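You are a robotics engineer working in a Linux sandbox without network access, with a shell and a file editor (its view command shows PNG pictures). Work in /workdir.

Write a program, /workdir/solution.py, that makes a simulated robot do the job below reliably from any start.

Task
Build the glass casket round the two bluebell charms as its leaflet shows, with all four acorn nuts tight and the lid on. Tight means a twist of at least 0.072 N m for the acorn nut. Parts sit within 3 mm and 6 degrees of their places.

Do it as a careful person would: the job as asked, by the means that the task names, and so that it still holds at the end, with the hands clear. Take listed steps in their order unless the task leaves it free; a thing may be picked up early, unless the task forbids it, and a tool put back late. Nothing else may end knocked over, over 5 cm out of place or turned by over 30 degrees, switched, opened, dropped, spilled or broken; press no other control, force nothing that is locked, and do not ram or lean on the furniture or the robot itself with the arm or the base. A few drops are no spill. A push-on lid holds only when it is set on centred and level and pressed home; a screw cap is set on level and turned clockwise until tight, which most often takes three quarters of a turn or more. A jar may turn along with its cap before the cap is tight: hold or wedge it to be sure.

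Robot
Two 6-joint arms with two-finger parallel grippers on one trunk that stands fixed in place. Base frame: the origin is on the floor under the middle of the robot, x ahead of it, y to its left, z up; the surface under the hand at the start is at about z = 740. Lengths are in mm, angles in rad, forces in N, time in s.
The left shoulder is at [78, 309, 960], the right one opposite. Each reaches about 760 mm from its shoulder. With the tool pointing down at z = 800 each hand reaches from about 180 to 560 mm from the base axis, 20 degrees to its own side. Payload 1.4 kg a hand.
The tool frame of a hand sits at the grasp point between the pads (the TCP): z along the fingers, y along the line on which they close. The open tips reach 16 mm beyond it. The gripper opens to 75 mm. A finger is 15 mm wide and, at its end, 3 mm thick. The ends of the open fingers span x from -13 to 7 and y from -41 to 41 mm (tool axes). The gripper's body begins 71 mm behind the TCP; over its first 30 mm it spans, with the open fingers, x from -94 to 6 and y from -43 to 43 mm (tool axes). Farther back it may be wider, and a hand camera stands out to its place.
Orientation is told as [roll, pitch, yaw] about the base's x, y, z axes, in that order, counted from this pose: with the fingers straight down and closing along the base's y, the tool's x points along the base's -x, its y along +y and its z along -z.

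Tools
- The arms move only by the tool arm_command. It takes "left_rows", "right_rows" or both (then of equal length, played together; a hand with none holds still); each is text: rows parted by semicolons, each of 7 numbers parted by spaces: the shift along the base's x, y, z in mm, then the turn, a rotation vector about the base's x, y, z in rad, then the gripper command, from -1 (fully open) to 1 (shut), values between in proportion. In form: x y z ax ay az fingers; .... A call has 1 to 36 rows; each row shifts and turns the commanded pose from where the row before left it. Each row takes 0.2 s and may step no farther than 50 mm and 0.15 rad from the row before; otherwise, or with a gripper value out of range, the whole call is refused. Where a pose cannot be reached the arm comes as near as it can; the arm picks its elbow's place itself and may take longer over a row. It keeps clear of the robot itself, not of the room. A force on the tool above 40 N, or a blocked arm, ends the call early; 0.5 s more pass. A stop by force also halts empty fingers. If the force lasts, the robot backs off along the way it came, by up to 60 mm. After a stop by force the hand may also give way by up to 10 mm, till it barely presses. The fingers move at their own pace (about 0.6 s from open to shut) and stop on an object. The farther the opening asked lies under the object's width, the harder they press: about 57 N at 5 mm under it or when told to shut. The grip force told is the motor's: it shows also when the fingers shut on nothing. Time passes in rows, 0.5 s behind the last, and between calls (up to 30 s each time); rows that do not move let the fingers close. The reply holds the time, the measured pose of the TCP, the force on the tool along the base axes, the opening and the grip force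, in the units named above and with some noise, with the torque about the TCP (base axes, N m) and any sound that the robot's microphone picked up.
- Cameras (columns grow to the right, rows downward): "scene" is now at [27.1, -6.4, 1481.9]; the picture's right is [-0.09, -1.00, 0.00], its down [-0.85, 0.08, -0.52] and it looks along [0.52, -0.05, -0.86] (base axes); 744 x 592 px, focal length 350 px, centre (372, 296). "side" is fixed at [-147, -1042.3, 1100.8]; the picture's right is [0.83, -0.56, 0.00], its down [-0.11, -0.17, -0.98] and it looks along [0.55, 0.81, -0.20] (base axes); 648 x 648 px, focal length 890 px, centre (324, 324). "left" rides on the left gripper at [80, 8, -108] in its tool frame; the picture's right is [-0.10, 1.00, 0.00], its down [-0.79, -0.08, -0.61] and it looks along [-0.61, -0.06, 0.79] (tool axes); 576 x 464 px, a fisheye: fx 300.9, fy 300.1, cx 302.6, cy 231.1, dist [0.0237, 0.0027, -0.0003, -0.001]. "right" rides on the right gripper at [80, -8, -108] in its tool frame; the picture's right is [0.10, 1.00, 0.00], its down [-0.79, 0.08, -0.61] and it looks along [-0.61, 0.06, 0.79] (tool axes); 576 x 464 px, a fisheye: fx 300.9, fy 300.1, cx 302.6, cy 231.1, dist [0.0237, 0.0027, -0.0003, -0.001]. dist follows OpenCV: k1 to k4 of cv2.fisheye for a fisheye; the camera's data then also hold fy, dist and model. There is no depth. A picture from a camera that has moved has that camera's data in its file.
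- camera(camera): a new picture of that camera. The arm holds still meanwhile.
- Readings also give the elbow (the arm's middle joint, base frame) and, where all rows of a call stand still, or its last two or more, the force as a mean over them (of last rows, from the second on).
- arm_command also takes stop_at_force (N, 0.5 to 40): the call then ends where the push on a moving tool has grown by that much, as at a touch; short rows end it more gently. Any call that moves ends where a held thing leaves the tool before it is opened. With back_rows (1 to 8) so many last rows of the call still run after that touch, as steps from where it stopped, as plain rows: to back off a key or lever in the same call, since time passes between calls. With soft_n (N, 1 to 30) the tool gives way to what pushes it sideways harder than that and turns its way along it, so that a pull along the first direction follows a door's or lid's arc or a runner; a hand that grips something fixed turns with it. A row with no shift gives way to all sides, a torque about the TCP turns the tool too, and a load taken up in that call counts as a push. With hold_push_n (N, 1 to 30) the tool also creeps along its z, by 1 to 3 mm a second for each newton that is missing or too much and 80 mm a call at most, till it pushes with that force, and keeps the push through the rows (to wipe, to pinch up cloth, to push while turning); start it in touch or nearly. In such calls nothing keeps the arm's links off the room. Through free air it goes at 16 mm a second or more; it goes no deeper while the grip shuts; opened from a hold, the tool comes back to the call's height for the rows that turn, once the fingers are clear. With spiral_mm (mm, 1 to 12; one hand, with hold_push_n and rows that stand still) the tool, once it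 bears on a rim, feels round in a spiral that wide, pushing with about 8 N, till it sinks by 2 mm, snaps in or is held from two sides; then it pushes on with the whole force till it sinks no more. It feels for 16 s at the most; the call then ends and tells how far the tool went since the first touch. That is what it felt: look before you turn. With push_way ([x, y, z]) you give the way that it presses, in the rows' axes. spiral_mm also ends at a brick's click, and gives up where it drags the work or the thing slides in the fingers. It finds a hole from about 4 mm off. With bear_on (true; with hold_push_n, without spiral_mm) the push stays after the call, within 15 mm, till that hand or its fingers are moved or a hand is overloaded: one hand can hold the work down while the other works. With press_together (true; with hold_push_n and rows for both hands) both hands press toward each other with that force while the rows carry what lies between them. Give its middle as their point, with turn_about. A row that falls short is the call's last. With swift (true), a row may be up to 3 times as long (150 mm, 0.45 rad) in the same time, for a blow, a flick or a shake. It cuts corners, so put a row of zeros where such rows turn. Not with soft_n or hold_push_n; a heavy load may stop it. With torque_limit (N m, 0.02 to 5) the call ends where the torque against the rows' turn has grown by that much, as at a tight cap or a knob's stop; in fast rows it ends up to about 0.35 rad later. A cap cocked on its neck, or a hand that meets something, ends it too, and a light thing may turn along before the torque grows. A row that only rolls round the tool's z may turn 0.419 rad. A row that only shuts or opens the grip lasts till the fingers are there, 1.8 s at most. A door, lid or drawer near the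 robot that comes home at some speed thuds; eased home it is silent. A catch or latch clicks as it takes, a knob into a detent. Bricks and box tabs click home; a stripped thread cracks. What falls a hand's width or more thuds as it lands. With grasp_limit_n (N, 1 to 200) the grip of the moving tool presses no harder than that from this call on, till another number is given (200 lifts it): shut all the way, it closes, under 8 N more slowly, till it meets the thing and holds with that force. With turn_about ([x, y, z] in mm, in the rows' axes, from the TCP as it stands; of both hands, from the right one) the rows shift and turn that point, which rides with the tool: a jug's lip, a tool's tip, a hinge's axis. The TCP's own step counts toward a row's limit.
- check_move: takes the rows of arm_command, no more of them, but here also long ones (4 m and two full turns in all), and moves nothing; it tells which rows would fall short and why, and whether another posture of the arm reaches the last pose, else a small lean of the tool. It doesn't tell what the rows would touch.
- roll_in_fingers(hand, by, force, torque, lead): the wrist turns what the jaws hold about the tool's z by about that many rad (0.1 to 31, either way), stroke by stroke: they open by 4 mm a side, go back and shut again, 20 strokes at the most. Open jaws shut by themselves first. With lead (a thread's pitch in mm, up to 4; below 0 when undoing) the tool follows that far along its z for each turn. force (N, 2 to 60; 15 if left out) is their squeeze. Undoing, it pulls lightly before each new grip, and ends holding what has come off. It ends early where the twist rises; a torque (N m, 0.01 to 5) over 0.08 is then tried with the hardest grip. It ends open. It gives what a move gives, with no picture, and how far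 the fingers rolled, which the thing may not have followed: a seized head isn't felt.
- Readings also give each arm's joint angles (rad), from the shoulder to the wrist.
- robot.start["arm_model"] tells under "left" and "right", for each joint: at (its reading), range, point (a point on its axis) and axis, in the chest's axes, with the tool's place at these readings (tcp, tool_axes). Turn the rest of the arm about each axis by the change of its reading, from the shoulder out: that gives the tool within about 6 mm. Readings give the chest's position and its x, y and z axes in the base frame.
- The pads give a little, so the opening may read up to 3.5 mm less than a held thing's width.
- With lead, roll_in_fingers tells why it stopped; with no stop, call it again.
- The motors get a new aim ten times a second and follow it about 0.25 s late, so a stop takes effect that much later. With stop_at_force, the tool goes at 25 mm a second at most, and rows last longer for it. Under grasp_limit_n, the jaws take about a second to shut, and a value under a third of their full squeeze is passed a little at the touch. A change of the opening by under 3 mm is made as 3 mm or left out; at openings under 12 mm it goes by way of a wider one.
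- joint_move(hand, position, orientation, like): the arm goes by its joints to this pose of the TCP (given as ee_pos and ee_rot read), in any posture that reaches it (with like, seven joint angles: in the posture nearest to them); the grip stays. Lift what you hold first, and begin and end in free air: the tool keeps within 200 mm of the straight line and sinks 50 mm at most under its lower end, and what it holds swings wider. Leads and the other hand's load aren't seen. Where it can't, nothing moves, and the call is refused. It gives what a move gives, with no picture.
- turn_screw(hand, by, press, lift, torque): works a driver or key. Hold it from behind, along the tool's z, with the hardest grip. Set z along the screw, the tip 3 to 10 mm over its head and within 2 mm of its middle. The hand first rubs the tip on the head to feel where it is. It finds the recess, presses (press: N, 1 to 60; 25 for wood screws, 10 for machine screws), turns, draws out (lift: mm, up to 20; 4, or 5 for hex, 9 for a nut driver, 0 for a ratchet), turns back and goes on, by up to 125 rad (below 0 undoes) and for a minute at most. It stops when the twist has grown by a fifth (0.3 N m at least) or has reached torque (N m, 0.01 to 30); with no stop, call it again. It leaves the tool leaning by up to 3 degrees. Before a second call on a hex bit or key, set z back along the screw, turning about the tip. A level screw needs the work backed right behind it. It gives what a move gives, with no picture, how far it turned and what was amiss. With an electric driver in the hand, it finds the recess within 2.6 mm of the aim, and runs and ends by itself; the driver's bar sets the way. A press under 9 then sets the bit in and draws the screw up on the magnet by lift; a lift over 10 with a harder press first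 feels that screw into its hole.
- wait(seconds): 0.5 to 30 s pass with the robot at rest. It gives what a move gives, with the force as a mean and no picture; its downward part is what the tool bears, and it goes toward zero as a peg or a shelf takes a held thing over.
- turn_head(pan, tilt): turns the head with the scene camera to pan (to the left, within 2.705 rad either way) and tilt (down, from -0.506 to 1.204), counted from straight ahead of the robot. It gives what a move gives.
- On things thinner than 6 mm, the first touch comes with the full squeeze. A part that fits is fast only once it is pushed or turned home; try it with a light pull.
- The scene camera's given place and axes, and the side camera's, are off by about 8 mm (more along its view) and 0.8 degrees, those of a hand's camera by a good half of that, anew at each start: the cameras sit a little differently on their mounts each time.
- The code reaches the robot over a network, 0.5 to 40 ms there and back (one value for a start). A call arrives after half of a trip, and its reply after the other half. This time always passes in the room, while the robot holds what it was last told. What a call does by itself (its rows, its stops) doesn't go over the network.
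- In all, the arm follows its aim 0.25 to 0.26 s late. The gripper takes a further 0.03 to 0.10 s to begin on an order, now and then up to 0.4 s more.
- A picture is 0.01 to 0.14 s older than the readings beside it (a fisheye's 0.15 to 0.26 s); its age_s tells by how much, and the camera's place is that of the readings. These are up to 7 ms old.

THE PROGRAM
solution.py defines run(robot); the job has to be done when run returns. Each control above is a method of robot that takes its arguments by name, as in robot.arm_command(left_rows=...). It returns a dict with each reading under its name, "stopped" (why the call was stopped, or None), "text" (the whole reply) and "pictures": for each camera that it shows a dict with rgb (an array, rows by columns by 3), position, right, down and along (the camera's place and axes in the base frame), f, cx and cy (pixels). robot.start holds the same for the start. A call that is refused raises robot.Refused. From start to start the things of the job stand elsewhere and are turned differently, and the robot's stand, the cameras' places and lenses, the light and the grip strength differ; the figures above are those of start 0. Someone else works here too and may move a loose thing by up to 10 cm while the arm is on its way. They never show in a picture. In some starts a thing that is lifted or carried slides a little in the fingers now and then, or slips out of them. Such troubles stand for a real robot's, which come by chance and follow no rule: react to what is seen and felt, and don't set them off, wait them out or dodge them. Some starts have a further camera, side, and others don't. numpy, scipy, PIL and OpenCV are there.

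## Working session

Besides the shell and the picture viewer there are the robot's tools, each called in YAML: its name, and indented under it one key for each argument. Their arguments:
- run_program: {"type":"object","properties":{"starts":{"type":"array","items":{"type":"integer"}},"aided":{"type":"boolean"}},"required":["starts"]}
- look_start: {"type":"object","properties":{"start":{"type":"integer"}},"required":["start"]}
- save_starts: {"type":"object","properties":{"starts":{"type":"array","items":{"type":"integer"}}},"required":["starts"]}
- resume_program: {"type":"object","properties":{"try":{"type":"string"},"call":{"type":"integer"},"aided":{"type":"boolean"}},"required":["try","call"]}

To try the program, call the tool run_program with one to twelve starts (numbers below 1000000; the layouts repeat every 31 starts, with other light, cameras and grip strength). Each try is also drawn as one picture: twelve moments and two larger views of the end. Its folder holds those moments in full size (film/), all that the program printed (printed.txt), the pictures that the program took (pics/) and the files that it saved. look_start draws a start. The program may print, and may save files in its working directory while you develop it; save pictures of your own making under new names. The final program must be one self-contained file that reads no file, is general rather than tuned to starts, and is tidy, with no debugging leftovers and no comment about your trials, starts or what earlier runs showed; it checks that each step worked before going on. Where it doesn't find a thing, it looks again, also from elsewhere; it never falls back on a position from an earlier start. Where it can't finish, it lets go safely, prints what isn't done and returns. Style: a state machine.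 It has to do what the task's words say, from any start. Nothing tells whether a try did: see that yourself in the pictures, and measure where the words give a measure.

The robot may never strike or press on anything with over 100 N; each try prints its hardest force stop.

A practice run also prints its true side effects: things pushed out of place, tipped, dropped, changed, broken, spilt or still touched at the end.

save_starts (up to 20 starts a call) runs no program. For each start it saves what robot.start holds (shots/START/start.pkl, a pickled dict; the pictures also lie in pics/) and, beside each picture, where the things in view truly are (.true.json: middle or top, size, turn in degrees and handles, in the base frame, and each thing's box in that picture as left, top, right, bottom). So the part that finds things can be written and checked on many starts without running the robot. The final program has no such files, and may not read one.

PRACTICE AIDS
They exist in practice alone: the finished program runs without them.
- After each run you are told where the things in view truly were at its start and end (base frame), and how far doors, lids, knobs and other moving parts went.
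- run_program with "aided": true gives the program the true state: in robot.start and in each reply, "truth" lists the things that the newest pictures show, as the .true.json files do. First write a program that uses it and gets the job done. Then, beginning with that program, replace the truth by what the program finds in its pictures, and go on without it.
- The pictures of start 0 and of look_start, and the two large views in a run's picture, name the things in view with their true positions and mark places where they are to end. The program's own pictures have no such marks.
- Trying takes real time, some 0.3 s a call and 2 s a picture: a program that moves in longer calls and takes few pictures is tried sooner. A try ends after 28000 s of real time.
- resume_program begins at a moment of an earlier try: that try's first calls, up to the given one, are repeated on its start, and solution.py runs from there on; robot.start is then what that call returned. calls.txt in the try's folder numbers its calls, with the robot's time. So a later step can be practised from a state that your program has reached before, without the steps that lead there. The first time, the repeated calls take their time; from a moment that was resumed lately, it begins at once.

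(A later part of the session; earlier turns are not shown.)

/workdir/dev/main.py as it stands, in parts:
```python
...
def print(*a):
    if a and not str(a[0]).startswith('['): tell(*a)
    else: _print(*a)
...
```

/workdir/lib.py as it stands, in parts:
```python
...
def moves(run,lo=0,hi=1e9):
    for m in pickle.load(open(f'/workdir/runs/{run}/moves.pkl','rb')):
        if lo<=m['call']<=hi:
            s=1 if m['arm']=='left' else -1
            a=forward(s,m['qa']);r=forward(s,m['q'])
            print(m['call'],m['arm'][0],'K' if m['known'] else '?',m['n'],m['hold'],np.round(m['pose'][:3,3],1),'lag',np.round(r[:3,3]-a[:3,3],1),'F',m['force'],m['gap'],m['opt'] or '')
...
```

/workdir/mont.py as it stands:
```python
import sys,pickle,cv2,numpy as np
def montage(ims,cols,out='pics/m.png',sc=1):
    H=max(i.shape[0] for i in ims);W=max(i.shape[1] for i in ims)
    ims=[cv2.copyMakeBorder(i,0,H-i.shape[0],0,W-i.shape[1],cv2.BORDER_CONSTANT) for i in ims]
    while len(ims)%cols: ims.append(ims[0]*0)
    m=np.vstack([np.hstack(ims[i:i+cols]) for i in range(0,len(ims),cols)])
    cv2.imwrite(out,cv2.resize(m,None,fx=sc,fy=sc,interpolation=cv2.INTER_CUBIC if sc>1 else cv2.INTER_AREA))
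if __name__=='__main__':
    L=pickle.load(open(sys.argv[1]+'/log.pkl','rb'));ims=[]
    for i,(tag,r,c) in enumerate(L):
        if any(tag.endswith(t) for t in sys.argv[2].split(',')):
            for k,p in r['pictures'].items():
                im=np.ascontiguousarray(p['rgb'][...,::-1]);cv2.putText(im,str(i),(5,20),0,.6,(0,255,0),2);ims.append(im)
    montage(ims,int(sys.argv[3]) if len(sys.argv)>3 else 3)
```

```bash
cd /workdir && export OMP_NUM_THREADS=1 && python3 -c "
from lib import *
moves('036_start73',2104,2134)
print()
moves('036_start62',1870,1900)
"; grep -n "lid" runs/036_start62/detail.txt | tail -30 | cut -c1-200
```

```text
2105 r K 1 1 [392.7  22.1 833.4] lag [ 3.6  0.5 -8. ] F [ 0.8  1.6 -0.2] 12.8 
2106 r K 1 1 [392.8  21.7 833.7] lag [ 3.4 -0.5 -9.5] F [ 0.4 -0.8 -1.3] 12.8 
2107 r K 1 1 [392.7  22.5 835. ] lag [ 3.  -0.5 -9.7] F [ 0.6  0.6 -1.4] 12.8 
2108 r K 0 1 [392.8  22.6 835. ] lag [ 3.1 -0.5 -9.7] F [ 0.1  0.1 -1.4] 12.8 
2110 r K 1 1 [392.9  22.5 835. ] lag [ 3.  -0.4 -7.2] F [-0.4 -1.6 -1.5] 12.8 
2111 r K 1 1 [393.4  23.7 833.9] lag [ 3.7  0.4 -5.8] F [-0.3 -0.6 -0.9] 12.8 
2112 r K 1 1 [393.4  23.8 833.4] lag [ 4.3  1.1 -3.9] F [ 0.2  0.1 -0.1] 12.8 
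2113 r K 1 1 [393.4  23.8 831.9] lag [ 4.7  1.8 -2.9] F [1.4 2.3 0.2] 12.8 
2114 r K 1 1 [393.1  22.5 828.6] lag [ 4.7  1.4 -3.7] F [-0.2 -0.6 -0.5] 12.8 
2115 r K 1 1 [393.3  22.7 828.2] lag [ 5.   1.5 -1.6] F [ 0.3 -0.5 -0.3] 12.8 
2116 r K 1 1 [393.4  22.9 827.1] lag [ 5.3  1.8 -0.2] F [ 1.2 -0.4  1.5] 12.8 
2117 r K 1 1 [393.3  22.9 827. ] lag [5.7 2.1 2.2] F [1.1 1.1 3. ] 12.8 
2118 r K 1 1 [393.   23.1 826.9] lag [6.  2.4 4.5] F [1.4 0.7 3.7] 12.8 
2119 r K 1 1 [393.   23.1 826.7] lag [6.1 2.3 6.8] F [0.9 0.7 4.8] 12.8 
2120 r K 1 1 [393.1  22.9 827. ] lag [6.3 2.1 9.5] F [ 0.1 -0.3  5. ] 12.8 
2121 r K 1 1 [393.2  22.8 827. ] lag [ 6.1  2.2 12. ] F [1.5 1.1 5.9] 12.8 
2122 r K 1 1 [393.2  22.8 826.9] lag [ 6.1  2.2 14.4] F [1.8 1.6 7.8] 12.8 
2123 r K 1 1 [393.2  22.8 826.8] lag [ 6.1  2.2 16.8] F [1.9 1.4 9. ] 12.8 
2124 r K 1 1 [393.2  22.8 826.7] lag [ 6.1  2.2 19.2] F [1.2 2.8 9.8] 12.8 
2125 r K 1 1 [392.6  23.1 826. ] lag [ 5.3  2.7 21. ] F [ 0.8  1.5 13.9] 12.8 
2126 r K 1 1 [393.   23.  826.2] lag [ 6.   2.3 23.7] F [ 1.4  2.3 11.6] 12.8 
2127 r K 1 1 [393.3  22.8 826.1] lag [ 6.1  2.3 26.1] F [ 0.7  1.5 14.1] 12.8 
2128 r K 1 1 [393.3  22.8 826. ] lag [ 6.2  2.2 28.5] F [ 0.4  1.8 13.5] 12.8 
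2129 r K 1 1 [393.5  22.6 825.8] lag [ 6.3  2.1 30.7] F [-0.8  2.1 14.5] 12.8 
2130 r ? 0 2 [394.2  23.6 825.1] lag [0. 0. 0.] F [4.9 3.4 0.1] 26.6 
2131 r ? 7 1 [394.3  23.7 872.3] lag [ 1.1 -1.1 -7.7] F [-0.2 -1.  -0.9] 33.6 
2132 r ? 0 1 [394.3  23.7 872.3] lag [ 1.1 -1.1 -7.7] F [ 0.2  0.7 -0.7] 33.6 

1870 r K 1 1 [374.2  14.1 834.4] lag [-2.1 -1.4 -6.1] F [ 0.3 -0.4 -2. ] 12.8 
1871 r K 1 1 [375.2  15.4 835.6] lag [-2.  -1.3 -5.8] F [-0.4 -1.2 -1.2] 12.8 
1872 r K 1 1 [375.   15.7 836. ] lag [-1.7 -1.2 -5.4] F [-0.4 -1.6 -1.5] 12.8 
1873 r K 1 1 [375.5  16.7 838.1] lag [-0.8 -0.2 -3.3] F [-1.5 -2.1 -0.8] 12.8 
1874 r K 1 1 [374.   14.9 834.2] lag [-1.4 -1.  -4.5] F [ 1.6  1.4 -0.8] 12.8 
1875 r K 1 1 [374.5  15.7 835.3] lag [-1.4 -1.2 -4.5] F [-1.  -0.3 -0.7] 12.8 
1876 r K 0 1 [374.6  15.6 835.4] lag [-1.4 -1.1 -4.4] F [-0.1 -1.1 -0.8] 12.8 
1878 r K 1 1 [375.1  16.2 835.1] lag [-1.2 -0.3 -2.1] F [ 0.  -0.3 -0.8] 12.8 
1879 r K 1 1 [374.7  15.6 832.9] lag [-1.5 -0.2 -1.9] F [ 0.3 -0.2 -0.7] 12.8 
1880 r K 1 1 [374.9  15.8 831.1] lag [-1.5  0.2 -1.2] F [ 0.7  1.9 -0.1] 12.8 
1881 r K 1 1 [374.9  15.6 828.7] lag [-1.5  0.3 -1.1] F [ 0.7  0.  -0.1] 12.8 
1882 r K 1 1 [374.9  15.4 826.6] lag [-1.5  0.5 -0.7] F [-0.1  1.  -0.1] 12.8 
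1883 r K 1 1 [375.   15.5 826.6] lag [-1.7  0.7  1.8] F [2.  2.  0.9] 12.8 
1884 r K 1 1 [375.1  15.6 826.5] lag [-1.7  1.   4.2] F [0.9 2.6 2.3] 12.8 
1885 r K 1 1 [375.3  15.3 826.7] lag [-1.1  0.5  6.9] F [5.1 6.1 3.7] 12.8 
1886 r K 1 1 [375.1  15.4 826.1] lag [-1.6  0.9  8.8] F [1.7 2.6 4.4] 12.8 
1887 r K 1 1 [375.2  15.4 826. ] lag [-1.5  0.8 11.2] F [0.9 1.2 4.7] 12.8 
1888 r K 1 1 [375.3  15.4 825.9] lag [-1.4  0.6 13.6] F [0.9 2.4 5.4] 12.8 
1889 r K 1 1 [375.   15.6 825.9] lag [-1.9  1.1 16.1] F [0.5 0.6 5.8] 12.8 
1890 r K 1 1 [375.   15.7 825.6] lag [-2.   1.2 18.3] F [0.8 1.4 7.1] 12.8 
1891 r K 1 1 [374.9  15.6 825.3] lag [-2.   1.1 20.5] F [1.2 1.6 8.4] 12.8 
1892 r K 1 1 [374.9  15.6 825.2] lag [-2.   1.1 22.9] F [0.7 2.4 9.7] 12.8 
1893 r K 1 1 [374.9  15.6 825.1] lag [-2.1  1.1 25.3] F [0.8 1.9 9.5] 12.8 
1894 r K 1 1 [375.   15.5 824.9] lag [-2.1  1.1 27.6] F [ 0.5  1.7 10.7] 12.8 
1895 r K 1 1 [375.2  15.4 824.8] lag [-1.9  1.  30. ] F [ 0.8  3.1 12.5] 12.8 
1896 r ? 0 2 [375.6  16.7 824.5] lag [0. 0. 0.] F [ 3.5  3.4 -0.4] 27.8 
1897 r ? 7 1 [375.9  16.1 872.5] lag [ 0.6 -1.  -6.9] F [-0.9 -0.5 -1.1] 33.8 
1898 r ? 0 1 [376.1  16.1 872.6] lag [ 0.7 -0.9 -6.8] F [ 0.8  0.6 -0.6] 33.8 
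532:[1840] sight right lid True (1.22 -0.85 -1.06 | 0.00 0.00 0.36) None 82
533:[1843]    review lid 0.99 0.99 (-3.50 -0.50 0.00 | 0.00 0.00 -0.69)
537:[1845] CHECKPOINT 1845_fit_lid
538:[1845] STATE fit_lid 4344 3050.9
539:[1845] take lid right tilt 0 cost 0.0 (395.4 -166.5 739.3 yaw 0.4 slant 0.0) -> (374.1 16.5 796.4 yaw 99.7 slant 0.0)
540:[1848] sight right lid True (-1.41 1.01 -0.89 | 0.00 0.00 0.19) 82 82
541:[1856]    hold lid 0.67 87 (0.01 -0.22 0.84 | 0.39 0.20 0.17) 0.67 (-0.01 0.01 -0.04 | -0.00 0.07 0.00)
544:[1862]    hold lid 0.6 87 (0.03 0.04 -0.11 | 0.28 0.08 -0.06) 0.6 (0.01 -0.02 0.03 | -0.05 0.04 0.03)
547:[1868]    hold lid 0.59 87 (-0.01 -0.01 0.04 | -0.12 0.01 0.00) 0.59 (0.00 -0.01 0.01 | -0.02 -0.02 0.00)
550:[1877]    hold lid 0.59 87 (0.14 -0.00 0.02 | -0.17 0.40 -0.14) 0.59 (-0.00 0.01 -0.01 | 0.03 0.02 -0.00)
557:[1899] fit_lid: the base is not where it was
578:[1915] CHECKPOINT 1915_fit_lid
579:[1915] STATE fit_lid 4514 3190.4
580:[1915] take lid left tilt 0 cost 0.0 (370.7 16.2 828.6 yaw -80.5 slant 7.3) -> (370.7 16.2 828.6 yaw -80.5 slant 7.3)
584:[1917] fit_lid: the base is not where it was
605:[1932] CHECKPOINT 1932_fit_lid
606:[1932] STATE fit_lid 4605 3276.8
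607:[1932] take lid left tilt 0 cost 0.0 (372.0 15.1 821.4 yaw -80.1 slant 0.6) -> (372.0 15.1 821.4 yaw -80.1 slant 0.6)
611:[1934]    confirm lid 0.16 (0.67 1.02 0.05 | -0.44 -0.18 -0.11)
612:[1934] fit_lid: the lid is not where it was
615:[1937]    review lid 0.16 0.21 (-21.50 21.50 0.00 | 0.49 -0.21 -90.36)
618:[1939] sight left lid False (0.00 0.00 0.00 | 0.00 0.00 0.00) None None
619:[1939]    rough lid 0.16 (53.50 12.00 0.00 | 0.44 0.18 1.05)
620:[1939] sight left lid False (0.00 0.00 0.00 | 0.00 0.00 0.00) None None
621:[1939]    fallen lid 0.44 (375.2 16.2 795.1 yaw -80.4 slant 0.3)
622:[1939] CHECKPOINT 1939_fit_lid
623:[1939] STATE fit_lid 4628 3309.3
624:[1939] take lid right tilt 20 cost 3.49 (375.2 16.2 795.1 yaw -80.4 slant 0.3) -> (557.3 -165.0 811.6 yaw -91.9 slant 0.0)
625:[1950]    hold lid 0.6 101 (0.73 -0.12 -0.82 | 0.03 0.17 0.07) 0.6 (-0.02 -0.00 0.02 | -0.02 0.02 -0.02)
627:[1950] fit_lid: the base is not where it was
```

```bash
cd /workdir && cat ed.py && cat src/f_small.py && sed -n 95,176p src/f_chart.py && cat dry.py
```

```text
import re
def rep(f,a,b,new):
    s=open('/workdir/src/'+f).read();i=s.index(a);j=s.index(b,i) if b else len(s);open('/workdir/src/'+f,'w').write(s[:i]+new+s[j:])
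def su(f,a,b):
    s=open('/workdir/src/'+f).read();assert s.count(a)==1,(f,a,s.count(a));open('/workdir/src/'+f,'w').write(s.replace(a,b))


# ---------------------------------------------------------------- finding charms and nuts from close by

def span_of(view, place, mm):
    return int(mm * view.focal[0] / norm(place - view.pose[:3, 3])) + 2


def levels_at(scene, place, margin):
    """The heights at which a small thing may lie within that margin of a place, lowest first."""
    tops = [(TABLE, -np.inf)]
    for thing in scene.all(*PLATES):
        corner = thing.solids[0, 1] - (0, 0, 1.5 * (thing.kind == "cushion"))
        tops.append((thing.place[2] + corner[2], (abs(apply(inv(thing.pose), place)[:2]) - corner[:2]).max()))
    floor = max(top for top, outside in tops if outside < -margin)
    return sorted(top for top, outside in tops if outside < margin and top >= floor)


def bail_merit(view, T):
    """How well the picture shows a dark bail where a charm at pose T would have it."""
    points, uv, _, normal = edge_pixels(view, SHAPES["bail"], T)
    if len(points) < 4:
        return 0.0
    core = np.c_[np.minimum(points[:, 0], BAIL[0]), 0 * points[:, 0], points[:, 2]]
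    inside, outside = (view.sample(view.pixel(apply(T, core + (points - core) * k))[None])[0] for k in (0.45, 1.7))
    darker = np.log((outside[:, 1:].sum(1) + 8) / (inside[:, 1:].sum(1) + 8))
    return np.clip(darker, -0.2, 0.45).sum() / 20


def fit_charm(views, place, levels, spread=15):
    """A charm lying near that place, level or leaning on something. The last view counts most."""
    views = [view.lit(place) for view in views]
    view, disc = views[-1], SHAPES["disc"]
    guesses = [flat(*place[:2], z, 0) for z in levels]
    level = best(refine([view], disc, T, RESTING, 4) for T in slide(view, disc, guesses, span_of(view, place, spread), True))
    if level.pose is None:
        return level
    middle, leaning = apply(level.pose, (0, 0, 5)), []
    for a in np.arange(8) * np.pi / 4:
        start = pose(rot(rz(a)[:, 0] * 20 * DEG), view.on_level(view.pixel(middle), levels[0] + 11)) @ shift(z=-5)
        leaning.append(refine(views, disc, start, (20, 20, 1, 0.1, 0.1, 0.01), 6))
    leaning = best(fit for fit in leaning if 6 * DEG < slant(fit.pose) < 40 * DEG)
    rival = np.mean([refine([v], disc, level.pose, RESTING, 4).score for v in views])
    fit, free = (leaning, (20, 20, 0.2, 0.004, 0.004, 0.1)) if leaning.score > rival + 0.02 else (level, RESTING)
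    turns = [fit.pose @ pose(rz(a)) for a in np.arange(0, 360, 3) * DEG]
    merits = [np.mean([bail_merit(v, T) for v in views]) for T in turns]
    fit = refine([view], SHAPES["charm"], turns[np.argmax(merits)], free, 3)
    fit.bail = max(merits)
    return fit


def lying(place, yaw, level):
    """Pose of a nut that lies with its middle at that place and its dome toward yaw."""
    return pose(rz(yaw) @ ry(np.pi / 2), (*place[:2], level + 6.45)) @ shift(z=-NUT_MIDDLE)


NUT_MIDDLE = 7.0


def outline_match(view, T, span):
    """Slides a nut's outline over the brass in the picture. Gives the match and the shift in pixels."""
    outline = cv2.convexHull(view.pixel(apply(T, SHAPES["nut"].skin)).astype(np.float32))[:, 0]
    corner, size = np.floor(outline.min(0)) - 4, np.ptp(outline, axis=0).astype(int) + 10
    fine = np.zeros(4 * size[::-1], np.uint8)
    cv2.fillConvexPoly(fine, np.round(((outline - corner + 0.5) * 4 - 0.5) * 8).astype(np.int32), 255, shift=3)
    inside = cv2.resize(fine, size, interpolation=cv2.INTER_AREA).astype(np.float32) / 255
    around = cv2.dilate(inside, cv2.getStructuringElement(cv2.MORPH_ELLIPSE, (7, 7))) - inside
    grid = np.dstack(np.meshgrid(*(corner[i] - span + np.arange(size[i] + 2 * span) for i in (0, 1))))
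    yellow, shown = view.sample(grid)[..., 0], view.shows(grid)
    full = max(np.sort((yellow * shown).ravel())[-int(0.35 * inside.sum()) - 1], 34)
    brass = np.clip((yellow / full - 0.62) / 0.22, -1, 1) * shown
    match = cv2.matchTemplate(brass.astype(np.float32), inside - 0.7 * around, cv2.TM_CCORR) / (inside + 0.7 * around).sum()
    away = norm(np.indices(match.shape) - span, axis=0) / span
    y, x = np.unravel_index((match - 0.1 * away ** 2 - (away > 1)).argmax(), match.shape)
    return match[y, x], np.array([x, y]) - span


def hole_merit(view, T):
    """Where the flat end of a nut at pose T faces the camera: whether its dark hole is there."""
    facing = np.clip((unit(T[:3, 3] - view.pose[:3, 3]) @ T[:3, 2] - 0.1) / 0.3, 0, 1)
    spots = [(x, y, 0.8) for x in (-1, 0, 1) for y in (-1, 0, 1)] + list(SHAPES["nut"].skin[40:160:4] * (0.6, 0.6, 1))
    light = view.sample(view.pixel(apply(T, spots))[None])[0].sum(1)
    return facing * np.clip((0.55 - np.sort(light[:9])[2] / (np.percentile(light[9:], 75) + 1)) / 0.2, -1, 1)


def stands(thing):
    return thing.kind == "nut" and slant(thing.pose) < 0.5


def fit_nut(views, place, levels, spread, upright):
    """A nut near that place, in a few views; the last one gives the pose. `upright` tells what to expect."""
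    brass, fits = [view.brass() for view in views], []
    for level in levels:
        for T in [flat(*place[:2], level, 0)] + [lying(place, yaw, level) for yaw in np.arange(16) * np.pi / 8]:
            middle, poses, score = apply(T, (0, 0, NUT_MIDDLE)), [], 0
            for view, yellow in zip(views, brass):
                match, move = outline_match(yellow, T, span_of(view, middle, spread))
                poses.append(shift(*(view.on_level(view.pixel(middle) + move, middle[2]) - middle)) @ T)
                score += (match + 0.1 * hole_merit(view, poses[-1])) / len(views)
            fits.append((score, poses))
    finer = []
    for score, poses in sorted(fits, key=lambda fit: -fit[0] - (upright and slant(fit[1][0]) < 0.5))[:6]:
        free = (20, 20, 0.02, 0.002, 0.002, 0.002 if slant(poses[0]) < 0.5 else 0.12)
        parts = [refine([view], SHAPES["nut"], T, free, 3) for view, T in zip(brass, poses)]
        score += np.mean([part.score + 0.1 * hole_merit(view, part.pose) for view, part in zip(views, parts)])
        apart = between(parts[0].pose @ shift(z=NUT_MIDDLE), parts[-1].pose @ shift(z=NUT_MIDDLE))
        score -= 0.03 * max(norm(apart[:3]) - 2, 0) + 0.3 * max(abs(apart[5]) - 0.1, 0)
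        finer.append(Fit(parts[-1].pose, score - 0.1 * ((slant(poses[0]) < 0.5) != upright)))
    return best(finer)
            i, j = np.unravel_index(total.argmax(), total.shape)
            starts.append((total[i, j], flat(*grid[i + pad, j + pad], yaw)))
        return best(self.climb(paint, T) for _, T in sorted(starts, key=lambda start: -start[0])[:4])

    def climb(self, paint, T):
        for step in (3, 3, 2, 1.5, 1, 0.5):
            trials = [moved(T, np.array([x, y, 0, 0, 0, a / 80]) * step) for x, y, a in itertools.product((0, -1, 1), repeat=3)]
            merits = self.merits(paint, trials)
            T = trials[merits.argmax()]
        return Fit(T, merits.max())

    def table_outline(self):
        axis = np.arange(-900.0, 901, 5)
        blue = self.values("table", np.stack(np.meshgrid(axis + 400, axis, [TABLE], indexing="ij"), -1)[:, :, 0]) > 0.5
        blue = cv2.morphologyEx(blue.astype(np.uint8), cv2.MORPH_OPEN, np.ones((3, 3)))
        _, labels, sizes, _ = cv2.connectedComponentsWithStats(cv2.dilate(blue, np.ones((9, 9))))
        cells = np.argwhere((labels == sizes[1:, -1].argmax() + 1) & (blue > 0))
        return cv2.convexHull((axis[cells] + (400, 0)).astype(np.float32))[:, 0]

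    def small_things(self, close=True):
        """What looks like a nut or a charm: (merit, kind, place), best first."""
        eye, cell = self.view.pose[:3, 3], 1.5
        axis = np.arange(-1.2, 1.2, cell / (eye[2] - TABLE)) * (eye[2] - TABLE)
        grid = np.stack(np.meshgrid(axis + eye[0], axis + eye[1], [TABLE + 9], indexing="ij"), -1)[:, :, 0]
        r = norm(np.indices((37, 37)) - 18, axis=0) * cell

        def mean(image, inner, outer):
            ring = ((r >= inner) & (r < outer)).astype(np.float32)
            return cv2.filter2D(image, -1, ring / ring.sum())

        if close:
            brass = self.values("pure brass", grid)
            ring = mean(cv2.dilate(brass, np.ones((3, 3))), 14.5, 17.5)
            maps = {"charm": (3 * ring - mean(brass, 0, 9) - mean(brass, 24, 27)) / 5 + 0.2,
                    "nut": (mean(brass, 0, 5.5) - mean(brass, 12, 16)) / 2}
        else:
            dark, brass = self.values("dark or brass", grid), self.values("brass", grid)
            maps = {"charm": mean(dark, 10, 17) * 0.9 - mean(dark, 23, 27) * 0.4 + 0.1,
                    "nut": (mean(brass, 0, 4) + mean(dark, 0, 5.5) - 2 * mean(dark, 12, 16)) / 4}
        kept, seen = [], overlooks(self.view, grid)
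        for kind, merit in maps.items():
            peaks = np.argwhere((merit == cv2.dilate(merit, np.ones((9, 9)))) & (merit > (0.55 if close else 0.33)) & seen)
            for i, j in sorted(peaks, key=lambda peak: -merit[tuple(peak)]):
                if all(norm(grid[i, j] - place) > (26 if other == "charm" else 11) for _, other, place in kept):
                    kept.append((merit[i, j], kind, grid[i, j]))
        return sorted(kept, key=lambda entry: -entry[0])


GRID = np.array(list(itertools.product(range(160, 820, 12), range(-540, 541, 12))), float)
LEAST_MERIT = {"cushion": 0.5, "rim board": 0.5, "lid": 0.5, "base": 0.5, "rack": 0.42, "nut board": 0.5, "leaflet": 0.5}


def lay_out(view):
    """The large things, and the table's outline, as the head's camera shows them."""
    scene = Scene()
    chart = Chart(view.without(*scene.add("slab", np.eye(4)).bodies()), GRID)
    scene.outline = chart.table_outline()

    def add(thing, radius, turn, least):
        fit = chart.locate(paint_of(thing), thing.pose, radius, turn)
        say(thing.kind, fit.score)
        if fit.score > least:
            thing.put(fit.pose)
            scene.things += [thing, *thing.parts]
            chart.view = chart.view.without(*thing.bodies(), margin=0)

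    for kind, least in LEAST_MERIT.items():
        thing = Thing(kind, flat(470, 30, TABLE, 0))
        if kind == "rack":
            thing.parts = {Thing(name + " pane", None): shift(0, (k - 1.5) * PANE_PITCH, BOARD)
                           for k, name in enumerate(("short", "long") * 2)}
        add(thing, 540, np.pi, least)
    for board in scene.all("rim board"):
        scene.add("rim", board.pose @ shift(z=RIM_REST))
    for leaflet in scene.all("leaflet"):
        depth = apply(inv(leaflet.pose), np.c_[scene.outline, scene.outline[:, 0]])[:, 0].max()
        scene.add("wall", leaflet.pose @ shift(max(depth, 180)))
    # The other kit stands to the right, in line with this one.
    for leaflet, board in zip(scene.all("leaflet"), scene.all("nut board")):
        add(Thing("leaflet", leaflet.pose @ shift(y=-700)), 150, 0.1, 0.15)
        add(Thing("bead board", flat(*board.place, heading(leaflet.pose)) @ shift(y=-140)), 130, 0.1, 0.15)
    return scene
from layouts import *
import lib,builtins
OUT=[]
def note(*a): OUT.append(' '.join(str(x) for x in a))
class Dry(Builder):
    def study(s,t,kinds=()): t.studied=True
    def take_hold(s,t,p):
        a=p.arm;a.held,a.hold,a.plan,a.origin=t,inv(p.grip.pose),p,t.pose
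        note('%s:%s t%d c%d'%(t.kind.replace(' pane','P'),a.name[0],p.grip.tilt/DEG,p.cost));return a
    def fetch(s,t,p):
        a=s.take_hold(t,p);c=s.carrier(t)
        if c: del c.parts[t]
        return a
    def set_down(s,a,T):
        t=a.held;a.held=None
        if t.kind=='nut' and slant(T)<.5: T=flat(*T[:2,3],TABLE,0);note('up')
        t.put(T);t.studied=False;note('>(%d %d)'%tuple(T[:2,3]))
    def look_again(s,a,t): pass
    def line_up(s,*a): pass
    def insert(s,*a): pass
    def leave(s,a,seat,*x):
        t=a.held;a.held=None;s.base.parts[t]=seat;s.base.put(s.base.pose);s.seated.append(t);note('|')
    def start_nut(s,a,stud):
        t=a.held;a.held=None;s.base.parts[t]=flat(*stud,NUT_SEAT,0);s.base.put(s.base.pose);note('n%d|'%len(s.stroke_range(a,stud)))
    def run_down(s,*a): pass
    def tighten(s,n,stud): n.tried=[];s.plan_tightening(n,stud)
    def fit_lid(s):
        l=s.scene.one('lid');s.fetch(l,s.plan_for(l,LID_SEATS));return None
    def slide_rack(s,p):
        if p is None: raise Trouble('no rack plan')
        r=s.scene.one('rack');s.rack_home=r.pose if s.rack_home is None else s.rack_home;note('RACK c%d'%p.cost,np.round(between(r.pose,p.target)[[0,1,5]]*(1,1,57)));r.put(p.target)
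    def rake(s,t):
        p,r=s.plan_rake(t)
        if p is None: raise Trouble('no rake')
        note('RAKE',t.kind,'c%d'%p.cost);m=shift(*(r[1]-t.middle))@t.pose
        if t.kind=='charm': m=flat(*m[:2,3],TABLE,heading(m))
        t.put(m)
def say(*a):
    if a[0]=='site': note('site',a[1][:22],round(a[2]))
    if a[0]=='   steady': note('S'+a[1],a[-1])
lib.say=say
def dry(n,stop=None):
    OUT.clear();w=layout(n,Dry);t0=time.time()
    for k,c in SMALL.items():
        while len(w.scene.all(k))<c:
            t=w.scene.add(k,lying((0,0),0,740) if k=='nut' else np.eye(4));sp=[p for p,_ in w.spots(t,60,[w.right]) if p[1]<-150][0];t.put(shift(*sp)@(t.pose if k=='nut' else shift(z=740)))
    st='place_base';k=0
    try:
        while st and st!=stop and k<70: st=getattr(w,st)();k+=1
        if k>=70: note('LOOP',st)
    except Trouble as e: note('TROUBLE',st,e)
    return w,'%d [%ds] '%(n,time.time()-t0)+' '.join(OUT)
if __name__=='__main__':
    from multiprocessing import Pool
    def f(n): return dry(n,os.environ.get('STOP'))[1]
    for r in Pool(2).imap(f,map(int,sys.argv[1:])): print(r,flush=True)
```

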